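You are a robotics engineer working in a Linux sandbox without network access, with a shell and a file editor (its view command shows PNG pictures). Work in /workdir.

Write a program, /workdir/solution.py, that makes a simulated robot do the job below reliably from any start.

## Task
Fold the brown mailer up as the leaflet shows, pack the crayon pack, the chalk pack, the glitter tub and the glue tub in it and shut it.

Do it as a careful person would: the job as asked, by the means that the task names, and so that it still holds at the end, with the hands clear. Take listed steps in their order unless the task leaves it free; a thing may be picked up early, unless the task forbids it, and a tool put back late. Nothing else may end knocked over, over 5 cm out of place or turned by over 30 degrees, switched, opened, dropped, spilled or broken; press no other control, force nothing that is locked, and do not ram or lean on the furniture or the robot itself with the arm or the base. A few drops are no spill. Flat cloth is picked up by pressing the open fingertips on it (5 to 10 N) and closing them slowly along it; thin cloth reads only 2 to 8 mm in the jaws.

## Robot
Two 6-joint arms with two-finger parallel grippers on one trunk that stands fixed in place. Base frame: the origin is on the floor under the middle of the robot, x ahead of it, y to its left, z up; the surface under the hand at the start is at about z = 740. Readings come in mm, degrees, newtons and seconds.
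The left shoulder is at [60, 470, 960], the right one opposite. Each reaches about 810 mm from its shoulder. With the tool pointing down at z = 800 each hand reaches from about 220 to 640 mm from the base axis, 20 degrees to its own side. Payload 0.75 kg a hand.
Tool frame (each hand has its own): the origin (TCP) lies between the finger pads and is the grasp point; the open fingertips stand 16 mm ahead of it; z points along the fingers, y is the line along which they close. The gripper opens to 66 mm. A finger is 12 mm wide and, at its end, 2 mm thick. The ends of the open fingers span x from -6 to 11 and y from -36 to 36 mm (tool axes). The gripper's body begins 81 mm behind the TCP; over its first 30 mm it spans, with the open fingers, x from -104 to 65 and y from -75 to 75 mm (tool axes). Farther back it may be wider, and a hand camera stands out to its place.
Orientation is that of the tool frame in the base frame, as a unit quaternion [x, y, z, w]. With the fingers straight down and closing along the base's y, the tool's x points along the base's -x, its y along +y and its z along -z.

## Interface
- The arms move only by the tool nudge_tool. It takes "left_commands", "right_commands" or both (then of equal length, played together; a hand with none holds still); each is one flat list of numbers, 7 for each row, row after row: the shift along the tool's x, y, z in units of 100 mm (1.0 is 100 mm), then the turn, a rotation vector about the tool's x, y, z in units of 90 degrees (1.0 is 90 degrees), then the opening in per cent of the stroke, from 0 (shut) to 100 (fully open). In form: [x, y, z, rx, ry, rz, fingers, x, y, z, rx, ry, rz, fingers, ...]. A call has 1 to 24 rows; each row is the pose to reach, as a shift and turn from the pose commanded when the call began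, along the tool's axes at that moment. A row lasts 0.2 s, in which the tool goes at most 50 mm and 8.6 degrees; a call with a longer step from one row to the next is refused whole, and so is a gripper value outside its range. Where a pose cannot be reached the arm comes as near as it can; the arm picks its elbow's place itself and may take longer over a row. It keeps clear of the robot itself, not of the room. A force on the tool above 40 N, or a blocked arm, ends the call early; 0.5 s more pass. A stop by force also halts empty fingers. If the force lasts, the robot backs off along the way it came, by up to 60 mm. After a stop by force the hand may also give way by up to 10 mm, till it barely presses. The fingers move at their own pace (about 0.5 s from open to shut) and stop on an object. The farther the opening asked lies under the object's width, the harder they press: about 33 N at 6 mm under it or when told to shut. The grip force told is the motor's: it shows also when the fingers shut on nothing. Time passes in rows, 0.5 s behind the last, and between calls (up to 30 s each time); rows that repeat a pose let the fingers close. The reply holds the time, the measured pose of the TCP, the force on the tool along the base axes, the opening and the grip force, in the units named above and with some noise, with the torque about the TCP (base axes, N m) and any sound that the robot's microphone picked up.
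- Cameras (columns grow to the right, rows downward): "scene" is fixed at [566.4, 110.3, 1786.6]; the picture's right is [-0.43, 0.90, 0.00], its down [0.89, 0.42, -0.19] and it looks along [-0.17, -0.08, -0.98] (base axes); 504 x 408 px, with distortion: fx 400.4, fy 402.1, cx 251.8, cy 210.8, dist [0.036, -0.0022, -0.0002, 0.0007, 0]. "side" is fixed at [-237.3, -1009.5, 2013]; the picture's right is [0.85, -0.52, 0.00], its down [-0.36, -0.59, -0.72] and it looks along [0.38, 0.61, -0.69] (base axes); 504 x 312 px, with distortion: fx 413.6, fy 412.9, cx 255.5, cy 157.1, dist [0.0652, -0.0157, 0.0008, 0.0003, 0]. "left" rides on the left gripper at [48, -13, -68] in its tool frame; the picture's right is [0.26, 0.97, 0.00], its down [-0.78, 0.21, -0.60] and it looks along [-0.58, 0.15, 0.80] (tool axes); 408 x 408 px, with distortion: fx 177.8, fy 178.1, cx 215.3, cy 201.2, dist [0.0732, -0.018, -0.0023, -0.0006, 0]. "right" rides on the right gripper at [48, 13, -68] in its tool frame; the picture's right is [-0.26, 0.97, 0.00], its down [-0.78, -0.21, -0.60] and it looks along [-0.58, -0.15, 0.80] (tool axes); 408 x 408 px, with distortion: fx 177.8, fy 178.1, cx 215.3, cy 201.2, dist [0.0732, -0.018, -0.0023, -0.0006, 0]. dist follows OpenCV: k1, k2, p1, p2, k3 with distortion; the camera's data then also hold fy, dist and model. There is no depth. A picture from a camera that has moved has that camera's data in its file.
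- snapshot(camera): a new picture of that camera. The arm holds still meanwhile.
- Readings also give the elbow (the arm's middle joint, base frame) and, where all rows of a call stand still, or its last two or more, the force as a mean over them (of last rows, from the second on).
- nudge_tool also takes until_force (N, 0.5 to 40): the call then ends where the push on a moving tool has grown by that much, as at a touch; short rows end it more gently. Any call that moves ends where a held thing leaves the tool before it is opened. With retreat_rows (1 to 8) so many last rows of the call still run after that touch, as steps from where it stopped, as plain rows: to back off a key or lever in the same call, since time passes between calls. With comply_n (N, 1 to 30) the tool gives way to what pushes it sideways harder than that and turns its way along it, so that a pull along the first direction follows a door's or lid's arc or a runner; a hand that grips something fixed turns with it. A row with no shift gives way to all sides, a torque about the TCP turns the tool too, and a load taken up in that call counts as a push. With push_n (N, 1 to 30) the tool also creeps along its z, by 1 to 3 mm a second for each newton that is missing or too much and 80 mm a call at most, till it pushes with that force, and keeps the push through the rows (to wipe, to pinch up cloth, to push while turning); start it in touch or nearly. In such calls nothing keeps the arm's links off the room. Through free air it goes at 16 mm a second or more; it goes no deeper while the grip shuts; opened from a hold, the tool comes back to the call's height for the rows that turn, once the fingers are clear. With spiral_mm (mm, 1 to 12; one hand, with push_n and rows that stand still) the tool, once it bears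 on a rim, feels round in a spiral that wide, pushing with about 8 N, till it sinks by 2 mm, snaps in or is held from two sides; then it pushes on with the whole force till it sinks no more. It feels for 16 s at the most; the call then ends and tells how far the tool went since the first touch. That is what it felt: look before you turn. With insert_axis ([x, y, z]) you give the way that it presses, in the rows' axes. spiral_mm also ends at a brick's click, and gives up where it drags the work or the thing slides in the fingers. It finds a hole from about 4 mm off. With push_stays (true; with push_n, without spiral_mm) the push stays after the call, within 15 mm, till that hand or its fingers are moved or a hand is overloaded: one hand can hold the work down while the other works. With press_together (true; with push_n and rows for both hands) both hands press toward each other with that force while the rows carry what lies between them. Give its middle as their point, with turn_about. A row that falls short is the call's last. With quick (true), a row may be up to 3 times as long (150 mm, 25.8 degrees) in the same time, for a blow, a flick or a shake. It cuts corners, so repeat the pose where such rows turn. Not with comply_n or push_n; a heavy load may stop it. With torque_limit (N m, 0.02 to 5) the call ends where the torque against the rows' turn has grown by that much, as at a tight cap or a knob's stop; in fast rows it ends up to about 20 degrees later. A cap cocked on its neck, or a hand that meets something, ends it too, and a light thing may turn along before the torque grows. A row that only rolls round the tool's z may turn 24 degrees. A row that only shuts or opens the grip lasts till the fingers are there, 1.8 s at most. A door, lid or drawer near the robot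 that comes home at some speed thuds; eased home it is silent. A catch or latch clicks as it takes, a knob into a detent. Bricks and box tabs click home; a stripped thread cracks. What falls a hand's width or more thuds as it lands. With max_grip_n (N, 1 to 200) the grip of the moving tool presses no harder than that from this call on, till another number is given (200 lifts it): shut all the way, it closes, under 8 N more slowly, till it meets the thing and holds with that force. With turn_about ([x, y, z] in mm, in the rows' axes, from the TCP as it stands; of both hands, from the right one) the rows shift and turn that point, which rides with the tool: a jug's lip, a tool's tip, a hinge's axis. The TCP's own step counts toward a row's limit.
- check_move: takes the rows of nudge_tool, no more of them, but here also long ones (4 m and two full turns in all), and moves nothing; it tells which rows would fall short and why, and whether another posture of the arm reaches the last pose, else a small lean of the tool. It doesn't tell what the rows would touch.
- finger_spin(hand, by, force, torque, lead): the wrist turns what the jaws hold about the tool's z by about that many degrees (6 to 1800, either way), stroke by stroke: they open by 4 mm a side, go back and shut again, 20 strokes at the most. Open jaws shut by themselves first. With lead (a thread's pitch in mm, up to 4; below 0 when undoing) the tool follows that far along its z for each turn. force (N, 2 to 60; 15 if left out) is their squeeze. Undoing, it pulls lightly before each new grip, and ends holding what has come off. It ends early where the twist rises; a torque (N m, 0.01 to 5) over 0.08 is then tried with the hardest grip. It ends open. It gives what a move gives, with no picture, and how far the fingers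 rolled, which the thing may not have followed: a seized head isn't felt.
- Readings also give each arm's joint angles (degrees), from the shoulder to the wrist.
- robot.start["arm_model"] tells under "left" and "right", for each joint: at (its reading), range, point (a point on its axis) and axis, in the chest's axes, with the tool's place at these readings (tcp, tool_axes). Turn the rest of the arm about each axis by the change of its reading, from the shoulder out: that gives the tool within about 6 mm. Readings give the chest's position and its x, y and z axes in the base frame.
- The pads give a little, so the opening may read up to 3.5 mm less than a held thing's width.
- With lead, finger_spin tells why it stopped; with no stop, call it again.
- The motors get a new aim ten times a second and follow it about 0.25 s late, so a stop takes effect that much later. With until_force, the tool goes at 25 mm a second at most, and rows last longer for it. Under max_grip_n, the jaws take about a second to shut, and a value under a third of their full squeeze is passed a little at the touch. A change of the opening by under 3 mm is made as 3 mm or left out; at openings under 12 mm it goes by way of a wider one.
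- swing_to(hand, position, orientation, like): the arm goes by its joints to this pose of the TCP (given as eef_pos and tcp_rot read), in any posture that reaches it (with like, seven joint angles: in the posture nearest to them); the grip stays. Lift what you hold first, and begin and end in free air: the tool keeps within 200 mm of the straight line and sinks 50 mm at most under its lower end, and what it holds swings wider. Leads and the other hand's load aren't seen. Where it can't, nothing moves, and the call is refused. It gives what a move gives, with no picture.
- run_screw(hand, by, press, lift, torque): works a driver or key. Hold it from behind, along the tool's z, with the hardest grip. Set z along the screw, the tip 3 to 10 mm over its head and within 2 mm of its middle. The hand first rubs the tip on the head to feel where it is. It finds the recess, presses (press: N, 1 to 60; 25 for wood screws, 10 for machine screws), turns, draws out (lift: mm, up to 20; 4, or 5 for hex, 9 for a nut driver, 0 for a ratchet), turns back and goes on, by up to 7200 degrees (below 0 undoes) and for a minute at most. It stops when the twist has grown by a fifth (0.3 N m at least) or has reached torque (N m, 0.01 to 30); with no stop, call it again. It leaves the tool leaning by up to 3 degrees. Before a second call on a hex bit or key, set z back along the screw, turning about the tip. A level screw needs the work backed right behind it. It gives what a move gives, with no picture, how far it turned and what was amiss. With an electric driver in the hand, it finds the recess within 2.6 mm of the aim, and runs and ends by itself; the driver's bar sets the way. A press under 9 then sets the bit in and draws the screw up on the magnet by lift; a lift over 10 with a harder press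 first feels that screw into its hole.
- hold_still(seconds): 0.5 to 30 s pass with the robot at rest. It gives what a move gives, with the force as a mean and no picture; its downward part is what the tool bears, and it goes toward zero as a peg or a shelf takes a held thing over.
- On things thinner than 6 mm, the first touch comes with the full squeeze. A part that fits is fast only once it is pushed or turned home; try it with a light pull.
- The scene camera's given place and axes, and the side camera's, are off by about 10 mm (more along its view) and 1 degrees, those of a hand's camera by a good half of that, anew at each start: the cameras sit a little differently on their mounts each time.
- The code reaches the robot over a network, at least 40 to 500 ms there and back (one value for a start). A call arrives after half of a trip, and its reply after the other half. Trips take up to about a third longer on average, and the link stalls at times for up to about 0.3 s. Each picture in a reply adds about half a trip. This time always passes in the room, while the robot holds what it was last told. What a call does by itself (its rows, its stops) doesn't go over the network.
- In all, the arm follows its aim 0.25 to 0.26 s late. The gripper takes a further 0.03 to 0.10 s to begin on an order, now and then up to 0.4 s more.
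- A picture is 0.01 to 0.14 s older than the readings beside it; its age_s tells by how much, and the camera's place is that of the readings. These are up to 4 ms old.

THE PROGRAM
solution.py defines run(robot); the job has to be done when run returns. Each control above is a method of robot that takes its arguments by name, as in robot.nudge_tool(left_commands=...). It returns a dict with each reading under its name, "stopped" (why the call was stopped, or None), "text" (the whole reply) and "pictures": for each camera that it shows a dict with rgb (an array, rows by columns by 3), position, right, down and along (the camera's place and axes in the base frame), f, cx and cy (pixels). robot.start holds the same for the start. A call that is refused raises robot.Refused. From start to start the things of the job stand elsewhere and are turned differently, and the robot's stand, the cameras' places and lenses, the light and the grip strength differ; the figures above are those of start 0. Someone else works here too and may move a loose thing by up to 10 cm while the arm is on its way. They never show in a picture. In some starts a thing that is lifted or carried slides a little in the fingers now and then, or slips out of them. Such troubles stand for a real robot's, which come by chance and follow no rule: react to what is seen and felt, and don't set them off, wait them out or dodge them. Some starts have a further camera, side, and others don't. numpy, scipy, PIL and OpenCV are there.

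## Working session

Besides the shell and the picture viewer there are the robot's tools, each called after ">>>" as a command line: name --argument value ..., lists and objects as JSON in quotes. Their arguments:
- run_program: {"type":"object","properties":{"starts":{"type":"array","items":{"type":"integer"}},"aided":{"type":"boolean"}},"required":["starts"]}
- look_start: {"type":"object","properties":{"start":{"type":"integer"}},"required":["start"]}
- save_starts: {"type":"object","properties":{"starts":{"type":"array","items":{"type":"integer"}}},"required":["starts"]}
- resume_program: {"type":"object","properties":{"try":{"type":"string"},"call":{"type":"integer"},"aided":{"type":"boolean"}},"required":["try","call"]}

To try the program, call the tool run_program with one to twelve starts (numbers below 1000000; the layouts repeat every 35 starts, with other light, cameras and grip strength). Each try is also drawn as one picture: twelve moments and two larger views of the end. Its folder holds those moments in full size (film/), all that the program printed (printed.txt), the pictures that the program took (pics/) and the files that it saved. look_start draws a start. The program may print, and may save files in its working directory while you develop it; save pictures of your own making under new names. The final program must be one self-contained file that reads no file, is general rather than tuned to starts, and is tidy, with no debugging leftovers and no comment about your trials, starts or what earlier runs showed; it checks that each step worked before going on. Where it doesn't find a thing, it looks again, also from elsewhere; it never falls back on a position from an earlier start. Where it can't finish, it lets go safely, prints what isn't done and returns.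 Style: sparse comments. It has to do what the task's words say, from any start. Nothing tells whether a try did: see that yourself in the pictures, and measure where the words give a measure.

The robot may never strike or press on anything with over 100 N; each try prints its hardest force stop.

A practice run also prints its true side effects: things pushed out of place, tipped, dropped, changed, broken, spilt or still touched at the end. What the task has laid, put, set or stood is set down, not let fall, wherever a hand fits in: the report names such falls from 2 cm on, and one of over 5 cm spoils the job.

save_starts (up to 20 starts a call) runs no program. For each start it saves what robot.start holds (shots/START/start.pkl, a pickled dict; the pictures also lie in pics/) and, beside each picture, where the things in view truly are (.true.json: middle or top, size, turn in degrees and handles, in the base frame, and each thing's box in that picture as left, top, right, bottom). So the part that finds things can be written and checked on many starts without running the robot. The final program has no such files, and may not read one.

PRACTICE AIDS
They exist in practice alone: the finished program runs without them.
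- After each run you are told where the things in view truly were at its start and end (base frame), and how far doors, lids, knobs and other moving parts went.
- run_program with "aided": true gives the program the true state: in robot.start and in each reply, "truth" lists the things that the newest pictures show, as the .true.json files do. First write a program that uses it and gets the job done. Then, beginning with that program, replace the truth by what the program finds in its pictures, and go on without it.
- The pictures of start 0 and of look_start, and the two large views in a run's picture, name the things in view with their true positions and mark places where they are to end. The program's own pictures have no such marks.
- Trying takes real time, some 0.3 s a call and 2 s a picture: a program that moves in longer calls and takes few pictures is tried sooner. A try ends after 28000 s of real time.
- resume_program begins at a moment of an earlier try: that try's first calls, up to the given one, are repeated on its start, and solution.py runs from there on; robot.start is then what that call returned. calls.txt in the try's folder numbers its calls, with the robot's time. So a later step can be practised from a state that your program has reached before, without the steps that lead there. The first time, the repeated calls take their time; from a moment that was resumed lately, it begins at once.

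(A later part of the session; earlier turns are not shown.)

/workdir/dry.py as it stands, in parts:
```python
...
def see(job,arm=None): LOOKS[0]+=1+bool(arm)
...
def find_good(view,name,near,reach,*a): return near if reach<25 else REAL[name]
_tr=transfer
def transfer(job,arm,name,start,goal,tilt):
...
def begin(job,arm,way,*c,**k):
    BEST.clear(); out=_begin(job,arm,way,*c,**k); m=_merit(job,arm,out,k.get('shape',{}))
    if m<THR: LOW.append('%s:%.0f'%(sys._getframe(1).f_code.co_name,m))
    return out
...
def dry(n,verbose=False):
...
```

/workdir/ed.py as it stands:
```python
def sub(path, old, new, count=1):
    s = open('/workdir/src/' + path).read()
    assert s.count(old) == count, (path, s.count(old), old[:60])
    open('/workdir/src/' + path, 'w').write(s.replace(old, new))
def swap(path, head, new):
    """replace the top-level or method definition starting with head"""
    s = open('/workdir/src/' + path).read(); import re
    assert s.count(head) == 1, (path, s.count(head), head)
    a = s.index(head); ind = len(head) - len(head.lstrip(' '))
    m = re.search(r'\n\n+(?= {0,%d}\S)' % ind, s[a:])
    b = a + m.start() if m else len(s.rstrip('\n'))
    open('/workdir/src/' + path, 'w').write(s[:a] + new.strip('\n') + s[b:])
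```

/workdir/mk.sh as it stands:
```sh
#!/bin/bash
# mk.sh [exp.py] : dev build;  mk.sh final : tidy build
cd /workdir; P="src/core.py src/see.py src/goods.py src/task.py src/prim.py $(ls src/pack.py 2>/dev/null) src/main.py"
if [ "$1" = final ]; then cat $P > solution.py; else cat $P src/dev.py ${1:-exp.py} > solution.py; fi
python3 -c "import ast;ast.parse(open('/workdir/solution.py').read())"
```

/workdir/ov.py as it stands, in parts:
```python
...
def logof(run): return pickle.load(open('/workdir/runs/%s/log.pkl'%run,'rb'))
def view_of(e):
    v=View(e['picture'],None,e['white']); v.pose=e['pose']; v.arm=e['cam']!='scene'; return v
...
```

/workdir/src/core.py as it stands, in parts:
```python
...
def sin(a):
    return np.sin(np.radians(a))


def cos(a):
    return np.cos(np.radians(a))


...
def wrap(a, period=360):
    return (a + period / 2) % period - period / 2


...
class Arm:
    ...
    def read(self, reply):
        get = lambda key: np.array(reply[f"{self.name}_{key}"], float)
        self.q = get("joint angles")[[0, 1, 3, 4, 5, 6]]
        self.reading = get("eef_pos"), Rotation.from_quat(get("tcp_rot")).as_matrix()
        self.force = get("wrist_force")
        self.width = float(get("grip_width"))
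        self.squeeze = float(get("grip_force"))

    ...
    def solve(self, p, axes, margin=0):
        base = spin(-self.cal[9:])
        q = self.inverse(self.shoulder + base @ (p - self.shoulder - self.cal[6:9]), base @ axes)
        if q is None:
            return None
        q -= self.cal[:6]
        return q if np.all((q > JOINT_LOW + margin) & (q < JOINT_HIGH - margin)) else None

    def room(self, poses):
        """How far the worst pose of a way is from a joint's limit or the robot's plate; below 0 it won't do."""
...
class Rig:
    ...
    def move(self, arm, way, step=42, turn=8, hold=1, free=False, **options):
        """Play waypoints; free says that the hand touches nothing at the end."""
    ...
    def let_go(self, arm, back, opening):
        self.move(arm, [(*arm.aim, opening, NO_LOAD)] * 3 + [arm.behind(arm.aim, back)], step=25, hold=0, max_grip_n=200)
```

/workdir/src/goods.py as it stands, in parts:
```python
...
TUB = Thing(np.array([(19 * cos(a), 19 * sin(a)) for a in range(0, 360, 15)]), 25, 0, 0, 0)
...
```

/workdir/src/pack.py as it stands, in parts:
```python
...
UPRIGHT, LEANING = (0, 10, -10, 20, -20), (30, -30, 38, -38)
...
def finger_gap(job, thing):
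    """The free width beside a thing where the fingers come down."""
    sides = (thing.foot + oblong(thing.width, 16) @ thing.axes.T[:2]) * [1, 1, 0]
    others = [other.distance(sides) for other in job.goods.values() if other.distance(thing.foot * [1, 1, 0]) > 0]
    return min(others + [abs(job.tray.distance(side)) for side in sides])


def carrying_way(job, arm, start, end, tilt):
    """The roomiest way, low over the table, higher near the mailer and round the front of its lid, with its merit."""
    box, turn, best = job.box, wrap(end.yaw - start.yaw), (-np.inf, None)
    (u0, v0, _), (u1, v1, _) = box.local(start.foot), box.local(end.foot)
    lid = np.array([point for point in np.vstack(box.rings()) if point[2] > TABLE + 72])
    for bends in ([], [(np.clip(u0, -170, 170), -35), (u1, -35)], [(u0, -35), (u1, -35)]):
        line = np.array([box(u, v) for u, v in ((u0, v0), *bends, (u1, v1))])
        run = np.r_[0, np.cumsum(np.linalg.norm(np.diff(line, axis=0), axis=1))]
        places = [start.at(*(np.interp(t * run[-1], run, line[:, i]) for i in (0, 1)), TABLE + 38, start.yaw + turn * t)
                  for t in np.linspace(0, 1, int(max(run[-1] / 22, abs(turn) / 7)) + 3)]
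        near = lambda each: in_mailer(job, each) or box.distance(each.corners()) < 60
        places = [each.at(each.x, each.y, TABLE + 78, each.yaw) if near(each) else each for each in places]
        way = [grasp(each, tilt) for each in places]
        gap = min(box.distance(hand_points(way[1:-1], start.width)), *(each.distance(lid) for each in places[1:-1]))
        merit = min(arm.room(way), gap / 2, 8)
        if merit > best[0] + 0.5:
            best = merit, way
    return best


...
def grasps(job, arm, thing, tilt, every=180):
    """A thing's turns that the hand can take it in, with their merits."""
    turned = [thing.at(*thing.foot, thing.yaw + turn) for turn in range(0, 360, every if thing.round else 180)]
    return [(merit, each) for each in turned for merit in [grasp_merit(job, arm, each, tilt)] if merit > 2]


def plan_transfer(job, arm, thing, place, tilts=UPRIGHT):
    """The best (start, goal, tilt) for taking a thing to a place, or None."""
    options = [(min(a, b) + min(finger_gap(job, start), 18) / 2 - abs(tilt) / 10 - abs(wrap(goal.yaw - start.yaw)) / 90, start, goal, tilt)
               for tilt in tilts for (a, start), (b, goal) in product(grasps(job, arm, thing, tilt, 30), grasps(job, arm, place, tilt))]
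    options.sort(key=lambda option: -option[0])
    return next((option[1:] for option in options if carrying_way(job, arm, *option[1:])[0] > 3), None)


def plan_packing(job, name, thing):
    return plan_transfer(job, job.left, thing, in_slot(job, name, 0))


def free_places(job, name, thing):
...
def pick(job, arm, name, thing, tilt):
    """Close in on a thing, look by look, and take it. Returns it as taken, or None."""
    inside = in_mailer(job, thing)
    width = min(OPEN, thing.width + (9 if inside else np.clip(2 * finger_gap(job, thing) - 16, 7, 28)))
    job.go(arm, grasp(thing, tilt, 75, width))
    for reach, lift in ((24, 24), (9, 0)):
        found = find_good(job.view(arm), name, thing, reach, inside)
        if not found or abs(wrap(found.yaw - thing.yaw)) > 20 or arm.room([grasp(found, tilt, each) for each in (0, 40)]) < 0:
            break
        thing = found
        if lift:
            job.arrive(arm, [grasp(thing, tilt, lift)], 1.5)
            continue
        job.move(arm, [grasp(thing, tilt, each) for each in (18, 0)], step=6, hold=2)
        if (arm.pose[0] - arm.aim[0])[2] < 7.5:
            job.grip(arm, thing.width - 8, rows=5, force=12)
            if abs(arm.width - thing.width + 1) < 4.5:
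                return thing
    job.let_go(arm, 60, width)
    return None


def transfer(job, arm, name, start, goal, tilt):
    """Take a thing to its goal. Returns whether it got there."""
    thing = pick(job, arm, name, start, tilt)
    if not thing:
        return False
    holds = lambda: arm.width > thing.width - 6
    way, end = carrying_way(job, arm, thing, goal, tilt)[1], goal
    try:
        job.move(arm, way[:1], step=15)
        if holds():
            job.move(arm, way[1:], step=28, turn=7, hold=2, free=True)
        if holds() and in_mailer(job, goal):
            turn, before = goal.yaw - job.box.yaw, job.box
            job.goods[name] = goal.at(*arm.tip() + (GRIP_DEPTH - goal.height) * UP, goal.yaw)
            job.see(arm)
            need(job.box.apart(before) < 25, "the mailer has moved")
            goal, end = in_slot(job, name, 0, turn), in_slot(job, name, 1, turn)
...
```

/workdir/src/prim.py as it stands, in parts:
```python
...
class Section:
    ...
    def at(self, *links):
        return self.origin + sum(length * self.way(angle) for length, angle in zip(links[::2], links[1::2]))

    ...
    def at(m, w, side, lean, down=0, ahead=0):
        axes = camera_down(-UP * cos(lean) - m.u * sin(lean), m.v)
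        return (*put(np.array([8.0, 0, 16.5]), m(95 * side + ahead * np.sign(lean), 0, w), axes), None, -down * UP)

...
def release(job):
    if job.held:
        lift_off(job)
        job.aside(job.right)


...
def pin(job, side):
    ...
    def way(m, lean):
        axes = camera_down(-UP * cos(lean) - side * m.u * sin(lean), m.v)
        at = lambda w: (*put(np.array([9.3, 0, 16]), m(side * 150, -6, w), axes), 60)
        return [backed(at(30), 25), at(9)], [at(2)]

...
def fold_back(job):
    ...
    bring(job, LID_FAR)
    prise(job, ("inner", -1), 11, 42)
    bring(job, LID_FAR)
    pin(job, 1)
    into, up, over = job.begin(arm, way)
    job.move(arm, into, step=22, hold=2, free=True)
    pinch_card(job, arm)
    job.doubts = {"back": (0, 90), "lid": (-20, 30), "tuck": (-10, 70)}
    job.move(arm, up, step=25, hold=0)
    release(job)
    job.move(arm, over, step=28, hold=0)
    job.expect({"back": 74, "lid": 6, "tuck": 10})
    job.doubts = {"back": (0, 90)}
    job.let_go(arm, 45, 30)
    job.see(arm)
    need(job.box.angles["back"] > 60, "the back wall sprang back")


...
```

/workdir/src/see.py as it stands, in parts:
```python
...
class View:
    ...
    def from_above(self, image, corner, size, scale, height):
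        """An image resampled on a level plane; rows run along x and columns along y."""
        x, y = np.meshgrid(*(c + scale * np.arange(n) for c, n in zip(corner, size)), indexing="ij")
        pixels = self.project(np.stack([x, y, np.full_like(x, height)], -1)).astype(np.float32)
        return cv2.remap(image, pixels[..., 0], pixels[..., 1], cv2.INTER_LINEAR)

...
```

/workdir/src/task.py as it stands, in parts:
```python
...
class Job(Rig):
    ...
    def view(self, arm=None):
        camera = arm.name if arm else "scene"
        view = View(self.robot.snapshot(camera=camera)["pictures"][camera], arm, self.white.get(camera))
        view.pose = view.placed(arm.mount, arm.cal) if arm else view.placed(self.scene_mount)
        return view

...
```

```bash
cd /workdir && cat > /tmp/e3.py <<'EOF'
exec(open('/workdir/ed.py').read())
sub('prim.py', 'm(side * 150, -6, w), axes), 60)', 'm(162 if side > 0 else -150, -6, w), axes), 60)')
sub('prim.py', '''    job.move(arm, up, step=25, hold=0)
    release(job)
    job.move(arm, over, step=28, hold=0)
''', '''    job.move(arm, up + over, step=26, hold=0)
''')
sub('prim.py', '''    job.let_go(arm, 45, 30)
    job.see(arm)
''', '''    job.let_go(arm, 45, 30)
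    release(job)
    job.see(arm)
''')
sub('pack.py', 'box, turn, best = job.box, wrap(end.yaw - start.yaw), (-np.inf, None)', 'box, turn, best = job.box, end.yaw - start.yaw, (-np.inf, None)')
swap('pack.py', 'def plan_transfer(', '''
def plan_transfer(job, arm, thing, place, tilts=UPRIGHT):
    """The best (start, goal, tilt) for taking a thing to a place, or None."""
    options = []
    for tilt in tilts:
        for (a, start), (b, goal) in product(grasps(job, arm, thing, tilt, 30), grasps(job, arm, place, tilt)):
            turn = wrap(goal.yaw - start.yaw)
            merit = min(a, b) + min(finger_gap(job, start), 18) / 2 - abs(tilt) / 10 - abs(turn) / 90
            options.append((merit, start, goal.at(*goal.foot, start.yaw + turn), tilt))
    options.sort(key=lambda option: -option[0])
    return next((option[1:] for option in options if carrying_way(job, arm, *option[1:])[0] > 3), None)
''')
sub('pack.py', '''        found = find_good(job.view(arm), name, thing, reach, inside)
''', '''        view = job.view(arm)
        shaded = name == "glue tub" and not lift and shows_lettering(view, thing)
        found = thing if shaded else find_good(view, name, thing, reach, inside)
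''')
sub('pack.py', '''    way, end = carrying_way(job, arm, thing, goal, tilt)[1], goal
    try:
''', '''    (merit, way), end = carrying_way(job, arm, thing, goal, tilt), goal
    if merit < 0:
        job.let_go(arm, 60, thing.width + 6)
        return False
    try:
''')
open('/workdir/src/goods.py','a').write('''

def shows_lettering(view, thing):
    """Under the hand's shadow the white tub is no brighter than the table, but its dark print still shows."""
    top = view.from_above(view.light, thing.foot[:2] - 12, (25, 25), 1.0, thing.z + thing.height)
    return np.percentile(top, 3) < 0.8 * np.median(top)
''')
EOF
python3 /tmp/e3.py; cat > tmp/let.py <<'EOF'
exec(open('/workdir/ov.py').read().split("if __name__")[0])
def val(view,t):
    top = view.from_above(view.light, t.foot[:2] - 12, (25, 25), 1.0, t.z + t.height); return np.percentile(top, 3)/np.median(top)
R=[];N=[]
for s in (8,12,1,35,37,39,41,42,44,45,46):
    L=logof('095_start%d'%s); n=0
    for a,b in zip(L,L[1:]):
        if a['cam']==b['cam']!='scene' and a['n']>380 and b['n']-a['n']<7:
            i=a['cam']=='right'; pa,pb=a['arms'][i][0][0],b['arms'][i][0][0]; T=a['truth'].get('glue tub')
            if 40<pa[2]-pb[2]<60 and T and np.linalg.norm(np.array(T['centre'][:2])-pb[:2])<22 and n<3:
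                n+=1; c=T['centre']; t=TUB.at(c[0],c[1],c[2]-12.5,0); v=view_of(b)
                R.append(max(val(v,t.at(t.x+4*cos(q),t.y+4*sin(q),t.z,0)) for q in range(0,360,90)))
                ax=b['arms'][i][0][1]; N.append(val(v,t.at(*(t.foot+48*ax[:,0])[:2],t.z,0)))
np.set_printoptions(precision=2); print(np.sort(R)[-8:],np.sort(R)[:3],np.sort(N)[:8])
EOF
python3 tmp/let.py; (python3 dry.py 17 8 & python3 dry.py 33 12; wait)
```

```text
[0.77 0.79 0.79 0.79 0.8  0.81 0.81 0.82] [0.49 0.57 0.58] [0. 0. 0. 0. 0. 0. 0. 0.]Traceback (most recent call last):
  File "/workdir/dry.py", line 89, in <module>
    for n in ns: dry(n,len(ns)==1)
                 ~~~^^^^^^^^^^^^^^
  File "/workdir/dry.py", line 73, in dry
    try: step(job)
         ~~~~^^^^^
  File "<string>", line 1835, in pack
  File "/workdir/dry.py", line 43, in transfer
    INFO.append('%s%s(%.0f %.0f %.0f t%d)'%(name[:3],arm.name[0],goal.x,goal.y,wrap(goal.yaw),tilt) if not in_mailer(job,goal) else '%s t%d'%(name[:3],tilt)); r=_tr(job,arm,name,start,goal,tilt); REAL[name]=job.goods[name]; return r
                                                                                                                                                                 ~~~^^^^^^^^^^^^^^^^^^^^^^^^^^^^^^
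  File "<string>", line 1788, in transfer
  File "<string>", line 1769, in pick
  File "<string>", line 896, in shows_lettering
AttributeError: 'NoneType' object has no attribute 'from_above'
Traceback (most recent call last):
  File "/workdir/dry.py", line 89, in <module>
    for n in ns: dry(n,len(ns)==1)
                 ~~~^^^^^^^^^^^^^^
  File "/workdir/dry.py", line 73, in dry
    try: step(job)
         ~~~~^^^^^
  File "<string>", line 1835, in pack
  File "/workdir/dry.py", line 43, in transfer
    INFO.append('%s%s(%.0f %.0f %.0f t%d)'%(name[:3],arm.name[0],goal.x,goal.y,wrap(goal.yaw),tilt) if not in_mailer(job,goal) else '%s t%d'%(name[:3],tilt)); r=_tr(job,arm,name,start,goal,tilt); REAL[name]=job.goods[name]; return r
                                                                                                                                                                 ~~~^^^^^^^^^^^^^^^^^^^^^^^^^^^^^^
  File "<string>", line 1788, in transfer
  File "<string>", line 1769, in pick
  File "<string>", line 896, in shows_lettering
AttributeError: 'NoneType' object has no attribute 'from_above'
```

```bash
cd /workdir && sed -i 's/np.percentile(top, 3) < 0.8 \* np.median(top)/np.percentile(top, 3) < 0.9 * np.median(top)/' src/goods.py && sed -i 's/^_tr=transfer$/_tr=transfer\nshows_lettering=lambda *a:True/' dry.py && (python3 dry.py 17 8 & python3 dry.py 33 12; wait) | cut -c1-250
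grep -h "CKPT packing the glitter" runs/095_start{8,39,44,45}/log.txt; ./mk.sh
```

```text
33 t 830 calls 301 looks 114 ['roll_side:-7'] ['the back wall y294: goods 5', 'ght inner wall y302: goods 5', 'the right wall y302: goods 5'] crar(290 0 90 t10) cra t10 char(290 0 0 t38) cha t10 glir(290 0 90 t0) gli t10 glur(290 0 90 t-10) glu t0
12 t 841 calls 307 looks 118 ['roll_side:-7'] [] crar(290 0 90 t0) cra t10 char(290 0 90 t0) cha t10 glir(290 0 -90 t0) gli t10 glur(290 0 -90 t0) glu t0
17 t 804 calls 290 looks 114 ['bear_on:-101', 'roll_side:-7'] ['ght inner wall y314: goods 5', 'the right wall y314: goods 5'] crar(290 0 0 t10) cra t10 char(290 0 0 t20) cha t10 gli t20 glur(290 0 90 t0) glu t0
8 t 838 calls 305 looks 118 ['roll_side:-7'] [] crar(290 0 90 t0) cra t10 char(290 0 90 t0) cha t10 glir(290 0 90 t0) gli t10 glur(290 0 90 t0) glu t0
CKPT packing the glitter tub | call 574 t 1223 real 1369
CKPT packing the glitter tub | call 495 t 1013 real 1232
CKPT packing the glitter tub | call 507 t 1071 real 1248
CKPT packing the glitter tub | call 511 t 1095 real 1279
```

```bash
cd /workdir && sed -i "s/LOW.append('%s:%.0f'%(sys._getframe(1).f_code.co_name,m))/LOW.append('%s:%.0f'%(sys._getframe(1+(sys._getframe(1).f_code.co_name=='bear_on')).f_code.co_name,m))/" dry.py && cat > tmp/d17.py <<'EOF'
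import sys; sys.argv=['x']; __name__='x'
exec(open('dry.py').read())
_b=Job.begin
def b2(job,arm,way,*c,**k):
    out=_b(job,arm,way,*c,**k)
    if arm is job.right:
        print(sys._getframe(2).f_code.co_name,'%.0f %.0f'%(job.box.x,job.box.y),[[round(arm.room([p]),1) for p in part] for part in out], arm.solve(*out[-1][-1][:2],-20))
    return out
Job.begin=b2
STEPS=STEPS[:13]
dry(17)
EOF
python3 tmp/d17.py | cut -c1-200; grep -c . runs/094_start17/log.txt; grep "TXT" runs/094_start17/log.txt | grep -v click | head -5 | cut -c1-170
```

```text
pin 328 312 [[np.float64(16.8), np.float64(9.2)], [np.float64(8.3)]] [ 60.  60.  62.  55.  28. -75.]
pin 385 314 [[np.float64(10.9), np.float64(2.2)], [np.float64(1.3)]] [ 58.  67.  47.  41.  30. -57.]
prop 385 314 [[np.float64(16.0), np.float64(4.1), np.float64(0.7)], [-1]] [ 62.  69.  41.  29.  33. -26.]
saddle 390 200 [[np.float64(18.2), np.float64(17.2)], [np.float64(16.3)]] [  70.   52.   82. -134.   30.  146.]
17 t 434 calls 155 looks 78 ['b2:-101', 'b2:-7'] ['ght inner wall y314: goods 5', 'the right wall y314: goods 5']
133
  TXT 368 heard: thud
```

>>> run_program --starts '[48,50,51,52,53,54,56,57,58,59,60,68]' --aided true

```text
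start 48: the program ran to its end; ended at 1256 s after 569 calls; force stops 0; side effects: none; picture: runs/098_start48/film.png
truly, at the start (base frame, mm): brown mailer middle [335.0, 273.0, 741.0], turned -110.0 degrees; crayon pack middle [365.0, -208.0, 753.0], turned 95.0 degrees; brown mailer inside top [338.0, 272.0, 743.0], turned -110.0 degrees; chalk pack middle [362.0, -128.0, 753.0], turned 90.0 degrees; glitter tub middle [465.0, -204.0, 756.0], turned 92.0 degrees; glue tub middle [462.0, -124.0, 756.0], turned 92.0 degrees; brown mailer back wall middle [422.0, 242.0, 741.0], turned to -0.0 degrees (shut 90.0, open 0.0); brown mailer right outer wall middle [289.0, 146.0, 741.0], turned to 0.0 degrees (shut 90.0, open 0.0); brown mailer right back ear middle [378.0, 123.0, 741.0], turned to 0.0 degrees (shut 90.0, open 0.0); brown mailer right wall top middle [278.0, 113.0, 741.0], turned to 0.0 degrees (shut 90.0, open 0.0); goods tray middle [406.0, -166.0, 746.0], turned 92.0 degrees; brown mailer front wall middle [247.0, 305.0, 741.0], turned to 0.0 degrees (shut 90.0, open 0.0); brown mailer lid middle [508.0, 211.0, 741.0], turned to -0.0 degrees (shut 90.0, open 0.0); brown mailer right front ear middle [205.0, 184.0, 741.0], turned to -0.0 degrees (shut 90.0, open 0.0); brown mailer right lid wing middle [470.0, 102.0, 741.0], turned to 0.0 degrees (shut 90.0, open 0.0); brown mailer right inner wall middle [266.0, 81.0, 741.0], turned to 0.0 degrees (shut 90.0, open 0.0)
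truly, at the end (base frame, mm): brown mailer middle [403.0, 204.0, 741.0], turned -89.0 degrees; crayon pack middle [404.0, 260.0, 752.0], turned -92.0 degrees; brown mailer inside top [407.0, 204.0, 743.0], turned -89.0 degrees; chalk pack middle [404.0, 206.0, 752.0], turned -89.0 degrees; glitter tub middle [426.0, 153.0, 755.0], turned 33.0 degrees; glue tub middle [385.0, 154.0, 755.0], turned 95.0 degrees; brown mailer left wall top middle [401.0, 304.0, 805.0], turned to 88.5 degrees (shut 90.0, open 0.0); brown mailer left front ear middle [367.0, 303.0, 772.0], turned to 89.5 degrees (shut 90.0, open 0.0); brown mailer left outer wall middle [401.0, 307.0, 773.0], turned to 89.6 degrees (shut 90.0, open 0.0); brown mailer left inner wall middle [401.0, 300.0, 774.0], turned to 90.8 degrees (shut 90.0, open 0.0); brown mailer left lid wing middle [401.0, 294.0, 780.0], turned to 93.6 degrees (shut 90.0, open 0.0); brown mailer left back ear middle [434.0, 305.0, 771.0], turned to 89.6 degrees (shut 90.0, open 0.0)
truly, parts that move: brown mailer back wall turns from 90 (shut) to 0 (open) degrees: -0 at the start, -0.2 to 91.2 on the way, 91.2 at the end; brown mailer right outer wall turns from 90 (shut) to 0 (open) degrees: 0 at the start, -0.1 to 90.4 on the way, 89.6 at the end; brown mailer right back ear turns from 90 (shut) to 0 (open) degrees: 0 at the start, -3.8 to 91.9 on the way, 89.5 at the end; brown mailer right wall top turns from 90 (shut) to 0 (open) degrees: 0 at the start, 0 to 94.7 on the way, 93.6 at the end; brown mailer front wall turns from 90 (shut) to 0 (open) degrees: 0 at the start, 0 to 139.4 on the way, 89.1 at the end; brown mailer lid turns from 90 (shut) to 0 (open) degrees: -0 at the start, -31.5 to 89.8 on the way, 89.8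 at the end; brown mailer right front ear turns from 90 (shut) to 0 (open) degrees: -0 at the start, -5.3 to 94.8 on the way, 89.5 at the end; brown mailer right lid wing turns from 90 (shut) to 0 (open) degrees: 0 at the start, -1.1 to 172 on the way, 93.2 at the end
all done

start 50: the program ran to its end; ended at 1282 s after 555 calls; force stops 0; side effects: none; picture: runs/098_start50/film.png
truly, at the start (base frame, mm): brown mailer middle [364.0, 224.0, 741.0], turned -80.0 degrees; crayon pack middle [322.0, -231.0, 753.0], turned 111.0 degrees; brown mailer inside top [368.0, 225.0, 743.0], turned -80.0 degrees; chalk pack middle [298.0, -155.0, 753.0], turned 106.0 degrees; glitter tub middle [417.0, -200.0, 756.0], turned 108.0 degrees; glue tub middle [393.0, -124.0, 756.0], turned 108.0 degrees; goods tray middle [350.0, -180.0, 746.0], turned 108.0 degrees; brown mailer right inner wall middle [401.0, 23.0, 741.0], turned to 0.0 degrees (shut 90.0, open 0.0); brown mailer right wall top middle [395.0, 57.0, 741.0], turned to 0.0 degrees (shut 90.0, open 0.0); brown mailer front wall middle [273.0, 207.0, 741.0], turned to 0.0 degrees (shut 90.0, open 0.0); brown mailer right front ear middle [297.0, 82.0, 741.0], turned to -0.0 degrees (shut 90.0, open 0.0); brown mailer right outer wall middle [388.0, 91.0, 741.0], turned to 0.0 degrees (shut 90.0, open 0.0); brown mailer back wall middle [456.0, 240.0, 741.0], turned to -0.0 degrees (shut 90.0, open 0.0); brown mailer right back ear middle [477.0, 115.0, 741.0], turned to 0.0 degrees (shut 90.0, open 0.0); brown mailer left front ear middle [251.0, 333.0, 741.0], turned to -0.0 degrees (shut 90.0, open 0.0); brown mailer left outer wall middle [340.0, 357.0, 741.0], turned to 0.0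 degrees (shut 90.0, open 0.0)
truly, at the end (base frame, mm): brown mailer middle [413.0, 201.0, 741.0], turned -90.0 degrees; crayon pack middle [410.0, 254.0, 752.0], turned -92.0 degrees; brown mailer inside top [417.0, 201.0, 743.0], turned -90.0 degrees; chalk pack middle [412.0, 203.0, 752.0], turned -90.0 degrees; glitter tub middle [439.0, 152.0, 755.0], turned 48.0 degrees; glue tub middle [395.0, 151.0, 755.0], turned 108.0 degrees; brown mailer left wall top middle [413.0, 301.0, 805.0], turned to 90.2 degrees (shut 90.0, open 0.0); brown mailer left front ear middle [379.0, 301.0, 772.0], turned to 89.5 degrees (shut 90.0, open 0.0); brown mailer left outer wall middle [413.0, 304.0, 773.0], turned to 89.6 degrees (shut 90.0, open 0.0); brown mailer left lid wing middle [412.0, 291.0, 783.0], turned to 93.6 degrees (shut 90.0, open 0.0); brown mailer left inner wall middle [413.0, 297.0, 773.0], turned to 89.1 degrees (shut 90.0, open 0.0); brown mailer left back ear middle [446.0, 301.0, 771.0], turned to 89.6 degrees (shut 90.0, open 0.0)
truly, parts that move: brown mailer right inner wall turns from 90 (shut) to 0 (open) degrees: 0 at the start, 0 to 110 on the way, 85.9 at the end; brown mailer right wall top turns from 90 (shut) to 0 (open) degrees: 0 at the start, 0 to 94.6 on the way, 93.4 at the end; brown mailer front wall turns from 90 (shut) to 0 (open) degrees: 0 at the start, 0 to 139.6 on the way, 89.3 at the end; brown mailer right front ear turns from 90 (shut) to 0 (open) degrees: -0 at the start, -5.5 to 94.2 on the way, 89.5 at the end; brown mailer right outer wall turns from 90 (shut) to 0 (open) degrees: 0 at the start, -0.1 to 90.4 on the way, 89.6 at the end; brown mailer back wall turns from 90 (shut) to 0 (open) degrees: -0 at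 the start, -0.3 to 91.2 on the way, 91.2 at the end; brown mailer right back ear turns from 90 (shut) to 0 (open) degrees: 0 at the start, -4.3 to 103.2 on the way, 89.5 at the end; brown mailer left front ear turns from 90 (shut) to 0 (open) degrees: -0 at the start, -5.5 to 172 on the way, 89.5 at the end
all done

start 51: the program ran to its end; ended at 1259 s after 610 calls; force stops 0; side effects: none; picture: runs/098_start51/film.png
truly, at the start (base frame, mm): brown mailer middle [397.0, 229.0, 741.0], turned -85.0 degrees; crayon pack middle [437.0, -260.0, 753.0], turned 23.0 degrees; brown mailer inside top [401.0, 229.0, 743.0], turned -85.0 degrees; chalk pack middle [512.0, -233.0, 753.0], turned 18.0 degrees; glitter tub middle [471.0, -354.0, 756.0], turned 20.0 degrees; glue tub middle [546.0, -327.0, 756.0], turned 20.0 degrees; brown mailer right front ear middle [316.0, 94.0, 741.0], turned to -0.0 degrees (shut 90.0, open 0.0); brown mailer right outer wall middle [408.0, 94.0, 741.0], turned to 0.0 degrees (shut 90.0, open 0.0); brown mailer right wall top middle [411.0, 59.0, 741.0], turned to 0.0 degrees (shut 90.0, open 0.0); brown mailer right inner wall middle [414.0, 25.0, 741.0], turned to 0.0 degrees (shut 90.0, open 0.0); brown mailer front wall middle [305.0, 221.0, 741.0], turned to 0.0 degrees (shut 90.0, open 0.0); brown mailer right back ear middle [499.0, 109.0, 741.0], turned to 0.0 degrees (shut 90.0, open 0.0); goods tray middle [489.0, -286.0, 746.0], turned 20.0 degrees; brown mailer back wall middle [490.0, 236.0, 741.0], turned to -0.0 degrees (shut 90.0, open 0.0); brown mailer right lid wing middle [592.0, 129.0, 741.0], turned to 0.0 degrees (shut 90.0, open 0.0); brown mailer left front ear middle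 [295.0, 348.0, 741.0], turned to -0.0 degrees (shut 90.0, open 0.0)
truly, at the end (base frame, mm): brown mailer middle [398.0, 209.0, 741.0], turned -89.0 degrees; crayon pack middle [393.0, 262.0, 752.0], turned -91.0 degrees; brown mailer inside top [402.0, 209.0, 743.0], turned -89.0 degrees; chalk pack middle [400.0, 213.0, 752.0], turned -87.0 degrees; glitter tub middle [422.0, 161.0, 755.0], turned -159.0 degrees; glue tub middle [384.0, 162.0, 755.0], turned 22.0 degrees; brown mailer left wall top middle [396.0, 309.0, 805.0], turned to 88.7 degrees (shut 90.0, open 0.0); brown mailer left front ear middle [362.0, 309.0, 772.0], turned to 89.5 degrees (shut 90.0, open 0.0); brown mailer left outer wall middle [396.0, 313.0, 773.0], turned to 89.6 degrees (shut 90.0, open 0.0); brown mailer left lid wing middle [395.0, 300.0, 782.0], turned to 92.9 degrees (shut 90.0, open 0.0); brown mailer left inner wall middle [396.0, 306.0, 774.0], turned to 90.6 degrees (shut 90.0, open 0.0); brown mailer left back ear middle [429.0, 310.0, 771.0], turned to 89.6 degrees (shut 90.0, open 0.0)
truly, parts that move: brown mailer right front ear turns from 90 (shut) to 0 (open) degrees: -0 at the start, -5.7 to 90.2 on the way, 89.5 at the end; brown mailer right outer wall turns from 90 (shut) to 0 (open) degrees: 0 at the start, -0.9 to 90.4 on the way, 89.6 at the end; brown mailer right wall top turns from 90 (shut) to 0 (open) degrees: 0 at the start, -0.2 to 94 on the way, 94 at the end; brown mailer right inner wall turns from 90 (shut) to 0 (open) degrees: 0 at the start, -0.1 to 106.6 on the way, 85.3 at the end; brown mailer front wall turns from 90 (shut) to 0 (open) degrees: 0 at the start, 0 to 139.7 on the way, 89.2 at the end; brown mailer right back ear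 turns from 90 (shut) to 0 (open) degrees: 0 at the start, -3.7 to 91.1 on the way, 89.5 at the end; brown mailer back wall turns from 90 (shut) to 0 (open) degrees: -0 at the start, -0.1 to 91.2 on the way, 91.2 at the end; brown mailer right lid wing turns from 90 (shut) to 0 (open) degrees: 0 at the start, -1.7 to 172 on the way, 92.8 at the end
all done

start 52: the program ran to its end; ended at 1141 s after 562 calls; force stops 0; side effects: none; picture: runs/098_start52/film.png
truly, at the start (base frame, mm): brown mailer middle [316.0, 326.0, 741.0], turned -83.0 degrees; crayon pack middle [401.0, -5.0, 753.0], turned -14.0 degrees; brown mailer inside top [320.0, 327.0, 743.0], turned -83.0 degrees; chalk pack middle [478.0, -29.0, 753.0], turned -19.0 degrees; glitter tub middle [372.0, -101.0, 756.0], turned -17.0 degrees; glue tub middle [449.0, -124.0, 756.0], turned -17.0 degrees; brown mailer back wall middle [409.0, 337.0, 741.0], turned to -0.0 degrees (shut 90.0, open 0.0); brown mailer lid middle [499.0, 348.0, 741.0], turned to -0.0 degrees (shut 90.0, open 0.0); brown mailer left lid wing middle [487.0, 462.0, 741.0], turned to 0.0 degrees (shut 90.0, open 0.0); brown mailer left back ear middle [392.0, 463.0, 741.0], turned to 0.0 degrees (shut 90.0, open 0.0); brown mailer tuck flap middle [586.0, 358.0, 741.0], turned to -0.0 degrees (shut 90.0, open 0.0); brown mailer right lid wing middle [514.0, 233.0, 741.0], turned to 0.0 degrees (shut 90.0, open 0.0); brown mailer right back ear middle [422.0, 210.0, 741.0], turned to 0.0 degrees (shut 90.0, open 0.0); goods tray middle [427.0, -57.0, 746.0], turned -17.0 degrees; brown mailer left outer wall middle [300.0, 460.0, 741.0], turned to 0.0 degrees (shut 90.0, open 0.0); brown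 mailer left wall top middle [296.0, 495.0, 741.0], turned to 0.0 degrees (shut 90.0, open 0.0)
truly, at the end (base frame, mm): brown mailer middle [401.0, 212.0, 741.0], turned -88.0 degrees; crayon pack middle [401.0, 268.0, 752.0], turned 88.0 degrees; brown mailer inside top [405.0, 212.0, 743.0], turned -88.0 degrees; chalk pack middle [400.0, 216.0, 752.0], turned -89.0 degrees; glitter tub middle [426.0, 165.0, 755.0], turned 164.0 degrees; glue tub middle [384.0, 164.0, 755.0], turned -17.0 degrees; brown mailer left wall top middle [397.0, 312.0, 805.0], turned to 90.3 degrees (shut 90.0, open 0.0); brown mailer left front ear middle [363.0, 311.0, 772.0], turned to 89.5 degrees (shut 90.0, open 0.0); brown mailer left outer wall middle [397.0, 315.0, 773.0], turned to 89.6 degrees (shut 90.0, open 0.0); brown mailer left inner wall middle [397.0, 308.0, 773.0], turned to 89.1 degrees (shut 90.0, open 0.0); brown mailer left lid wing middle [397.0, 303.0, 780.0], turned to 92.6 degrees (shut 90.0, open 0.0); brown mailer left back ear middle [431.0, 313.0, 771.0], turned to 89.6 degrees (shut 90.0, open 0.0)
truly, parts that move: brown mailer back wall turns from 90 (shut) to 0 (open) degrees: -0 at the start, -0.3 to 91.2 on the way, 91.2 at the end; brown mailer lid turns from 90 (shut) to 0 (open) degrees: -0 at the start, -31 to 90.1 on the way, 90.1 at the end; brown mailer left lid wing turns from 90 (shut) to 0 (open) degrees: 0 at the start, -1 to 172 on the way, 92.6 at the end; brown mailer left back ear turns from 90 (shut) to 0 (open) degrees: 0 at the start, -1.2 to 172 on the way, 89.6 at the end; brown mailer tuck flap turns from 90 (shut) to 0 (open) degrees: -0 at the start, -16.8 to 133.7 on the way, 89.6 at the end; brown mailer right lid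 wing turns from 90 (shut) to 0 (open) degrees: 0 at the start, -1 to 172 on the way, 92.9 at the end; brown mailer right back ear turns from 90 (shut) to 0 (open) degrees: 0 at the start, -4.1 to 99.3 on the way, 89.5 at the end; brown mailer left outer wall turns from 90 (shut) to 0 (open) degrees: 0 at the start, -0.1 to 90.5 on the way, 89.6 at the end
all done

start 53: the program ran to its end; ended at 1443 s after 638 calls; force stops 0; side effects: none; picture: runs/098_start53/film.png
truly, at the start (base frame, mm): brown mailer middle [313.0, 92.0, 741.0], turned -65.0 degrees; crayon pack middle [410.0, -315.0, 753.0], turned 171.0 degrees; brown mailer inside top [317.0, 94.0, 743.0], turned -65.0 degrees; chalk pack middle [332.0, -298.0, 753.0], turned 166.0 degrees; glitter tub middle [432.0, -218.0, 756.0], turned 168.0 degrees; glue tub middle [353.0, -201.0, 756.0], turned 168.0 degrees; goods tray middle [380.0, -266.0, 746.0], turned 168.0 degrees; brown mailer back wall middle [398.0, 132.0, 741.0], turned to -0.0 degrees (shut 90.0, open 0.0); brown mailer right outer wall middle [371.0, -30.0, 741.0], turned to 0.0 degrees (shut 90.0, open 0.0); brown mailer front wall middle [230.0, 53.0, 741.0], turned to 0.0 degrees (shut 90.0, open 0.0); brown mailer right back ear middle [451.0, 16.0, 741.0], turned to 0.0 degrees (shut 90.0, open 0.0); brown mailer right wall top middle [386.0, -61.0, 741.0], turned to 0.0 degrees (shut 90.0, open 0.0); brown mailer right front ear middle [285.0, -62.0, 741.0], turned to -0.0 degrees (shut 90.0, open 0.0); brown mailer lid middle [480.0, 171.0, 741.0], turned to -0.0 degrees (shut 90.0, open 0.0); brown mailer left outer wall middle [256.0, 215.0, 741.0], turned to 0.0 degrees (shut 90.0, open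 0.0); brown mailer right inner wall middle [401.0, -92.0, 741.0], turned to 0.0 degrees (shut 90.0, open 0.0)
truly, at the end (base frame, mm): brown mailer middle [396.0, 207.0, 741.0], turned -89.0 degrees; crayon pack middle [396.0, 259.0, 752.0], turned -90.0 degrees; brown mailer inside top [400.0, 207.0, 743.0], turned -89.0 degrees; chalk pack middle [400.0, 208.0, 752.0], turned -87.0 degrees; glitter tub middle [424.0, 158.0, 755.0], turned -14.0 degrees; glue tub middle [380.0, 157.0, 755.0], turned 170.0 degrees; brown mailer left wall top middle [394.0, 307.0, 805.0], turned to 88.8 degrees (shut 90.0, open 0.0); brown mailer left front ear middle [359.0, 306.0, 772.0], turned to 89.5 degrees (shut 90.0, open 0.0); brown mailer left outer wall middle [394.0, 310.0, 773.0], turned to 89.6 degrees (shut 90.0, open 0.0); brown mailer left inner wall middle [394.0, 303.0, 774.0], turned to 90.6 degrees (shut 90.0, open 0.0); brown mailer left lid wing middle [393.0, 297.0, 781.0], turned to 94.4 degrees (shut 90.0, open 0.0); brown mailer left back ear middle [427.0, 308.0, 771.0], turned to 89.6 degrees (shut 90.0, open 0.0); goods tray middle [380.0, -266.0, 746.0], turned 168.0 degrees
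truly, parts that move: brown mailer back wall turns from 90 (shut) to 0 (open) degrees: -0 at the start, -0.1 to 91.2 on the way, 91.2 at the end; brown mailer right outer wall turns from 90 (shut) to 0 (open) degrees: 0 at the start, -2.9 to 90.4 on the way, 89.6 at the end; brown mailer front wall turns from 90 (shut) to 0 (open) degrees: 0 at the start, 0 to 139.3 on the way, 89.1 at the end; brown mailer right back ear turns from 90 (shut) to 0 (open) degrees: 0 at the start, -4.3 to 105.6 on the way, 89.5 at the end; brown mailer right wall top turns from 90 (shut) to 0 (open) degrees: 0 at the start, -0.1 to 93.8 on the way, 92.5 at the end; brown mailer right front ear turns from 90 (shut) to 0 (open) degrees: -0 at the start, -5.4 to 92.9 on the way, 89.5 at the end; brown mailer lid turns from 90 (shut) to 0 (open) degrees: -0 at the start, -28.2 to 89 on the way, 89 at the end; brown mailer left outer wall turns from 90 (shut) to 0 (open) degrees: 0 at the start, -0.1 to 90.4 on the way, 89.6 at the end
all done

start 54: the program ran to its end; ended at 1669 s after 739 calls; force stops 0; side effects: chalk pack was let fall 5 cm into its place; picture: runs/098_start54/film.png
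truly, at the start (base frame, mm): brown mailer middle [290.0, 219.0, 741.0], turned -70.0 degrees; crayon pack middle [362.0, -128.0, 753.0], turned -53.0 degrees; brown mailer inside top [294.0, 221.0, 743.0], turned -70.0 degrees; chalk pack middle [407.0, -194.0, 753.0], turned -58.0 degrees; glitter tub middle [279.0, -184.0, 756.0], turned -56.0 degrees; glue tub middle [324.0, -250.0, 756.0], turned -56.0 degrees; goods tray middle [349.0, -185.0, 746.0], turned -56.0 degrees; brown mailer right outer wall middle [337.0, 93.0, 741.0], turned to 0.0 degrees (shut 90.0, open 0.0); brown mailer right wall top middle [349.0, 60.0, 741.0], turned to 0.0 degrees (shut 90.0, open 0.0); brown mailer right back ear middle [420.0, 131.0, 741.0], turned to 0.0 degrees (shut 90.0, open 0.0); brown mailer right front ear middle [248.0, 68.0, 741.0], turned to -0.0 degrees (shut 90.0, open 0.0); brown mailer back wall middle [377.0, 252.0, 741.0], turned to -0.0 degrees (shut 90.0, open 0.0); brown mailer front wall middle [203.0, 187.0, 741.0], turned to 0.0 degrees (shut 90.0, open 0.0); brown mailer right inner wall middle [361.0, 28.0, 741.0], turned to 0.0 degrees (shut 90.0, open 0.0); brown mailer right lid wing middle [504.0, 175.0, 741.0], turned to 0.0 degrees (shut 90.0, open 0.0); brown mailer lid middle [463.0, 283.0, 741.0], turned to -0.0 degrees (shut 90.0, open 0.0)
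truly, at the end (base frame, mm): brown mailer middle [393.0, 213.0, 741.0], turned -91.0 degrees; crayon pack middle [400.0, 258.0, 752.0], turned 89.0 degrees; brown mailer inside top [397.0, 213.0, 743.0], turned -91.0 degrees; chalk pack middle [307.0, 66.0, 762.0], turned 41.0 degrees; glitter tub middle [279.0, -184.0, 756.0], turned -56.0 degrees; glue tub middle [324.0, -250.0, 756.0], turned -56.0 degrees; brown mailer left lid wing middle [465.0, 302.0, 869.0], turned to 93.5 degrees (shut 90.0, open 0.0); brown mailer left wall top middle [396.0, 313.0, 805.0], turned to 88.6 degrees (shut 90.0, open 0.0); brown mailer left outer wall middle [396.0, 316.0, 773.0], turned to 89.6 degrees (shut 90.0, open 0.0); brown mailer left front ear middle [362.0, 314.0, 772.0], turned to 89.5 degrees (shut 90.0, open 0.0); brown mailer left inner wall middle [396.0, 309.0, 774.0], turned to 90.8 degrees (shut 90.0, open 0.0); brown mailer left back ear middle [430.0, 312.0, 772.0], turned to 89.5 degrees (shut 90.0, open 0.0); brown mailer tuck flap middle [494.0, 210.0, 933.0], turned to 66.0 degrees (shut 90.0, open 0.0); brown mailer lid middle [483.0, 211.0, 858.0], turned to -26.9 degrees (shut 90.0, open 0.0); brown mailer front wall middle [332.0, 214.0, 773.0], turned to 89.3 degrees (shut 90.0, open 0.0); brown mailer back wall middle [455.0, 211.0, 773.0], turned to 89.3 degrees (shut 90.0, open 0.0)
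truly, parts that move: brown mailer right outer wall turns from 90 (shut) to 0 (open) degrees: 0 at the start, -0.5 to 90.4 on the way, 89.6 at the end; brown mailer right wall top turns from 90 (shut) to 0 (open) degrees: 0 at the start, -0.1 to 93.2 on the way, 91.8 at the end; brown mailer right back ear turns from 90 (shut) to 0 (open) degrees: 0 at the start, -3.5 to 96.1 on the way, 89.5 at the end; brown mailer right front ear turns from 90 (shut) to 0 (open) degrees: -0 at the start, -5.3 to 91.7 on the way, 89.5 at the end; brown mailer back wall turns from 90 (shut) to 0 (open) degrees: -0 at the start, -0.2 to 90 on the way, 89.3 at the end; brown mailer front wall turns from 90 (shut) to 0 (open) degrees: 0 at the start, 0 to 139.3 on the way, 89.3 at the end; brown mailer right inner wall turns from 90 (shut) to 0 (open) degrees: 0 at the start, 0 to 111.1 on the way, 87.6 at the end; brown mailer right lid wing turns from 90 (shut) to 0 (open) degrees: 0 at the start, -0.2 to 172 on the way, 93.4 at the end
gave up: packing the chalk pack

start 56: the program ran to its end; ended at 1571 s after 644 calls; force stops 0; side effects: none; picture: runs/098_start56/film.png
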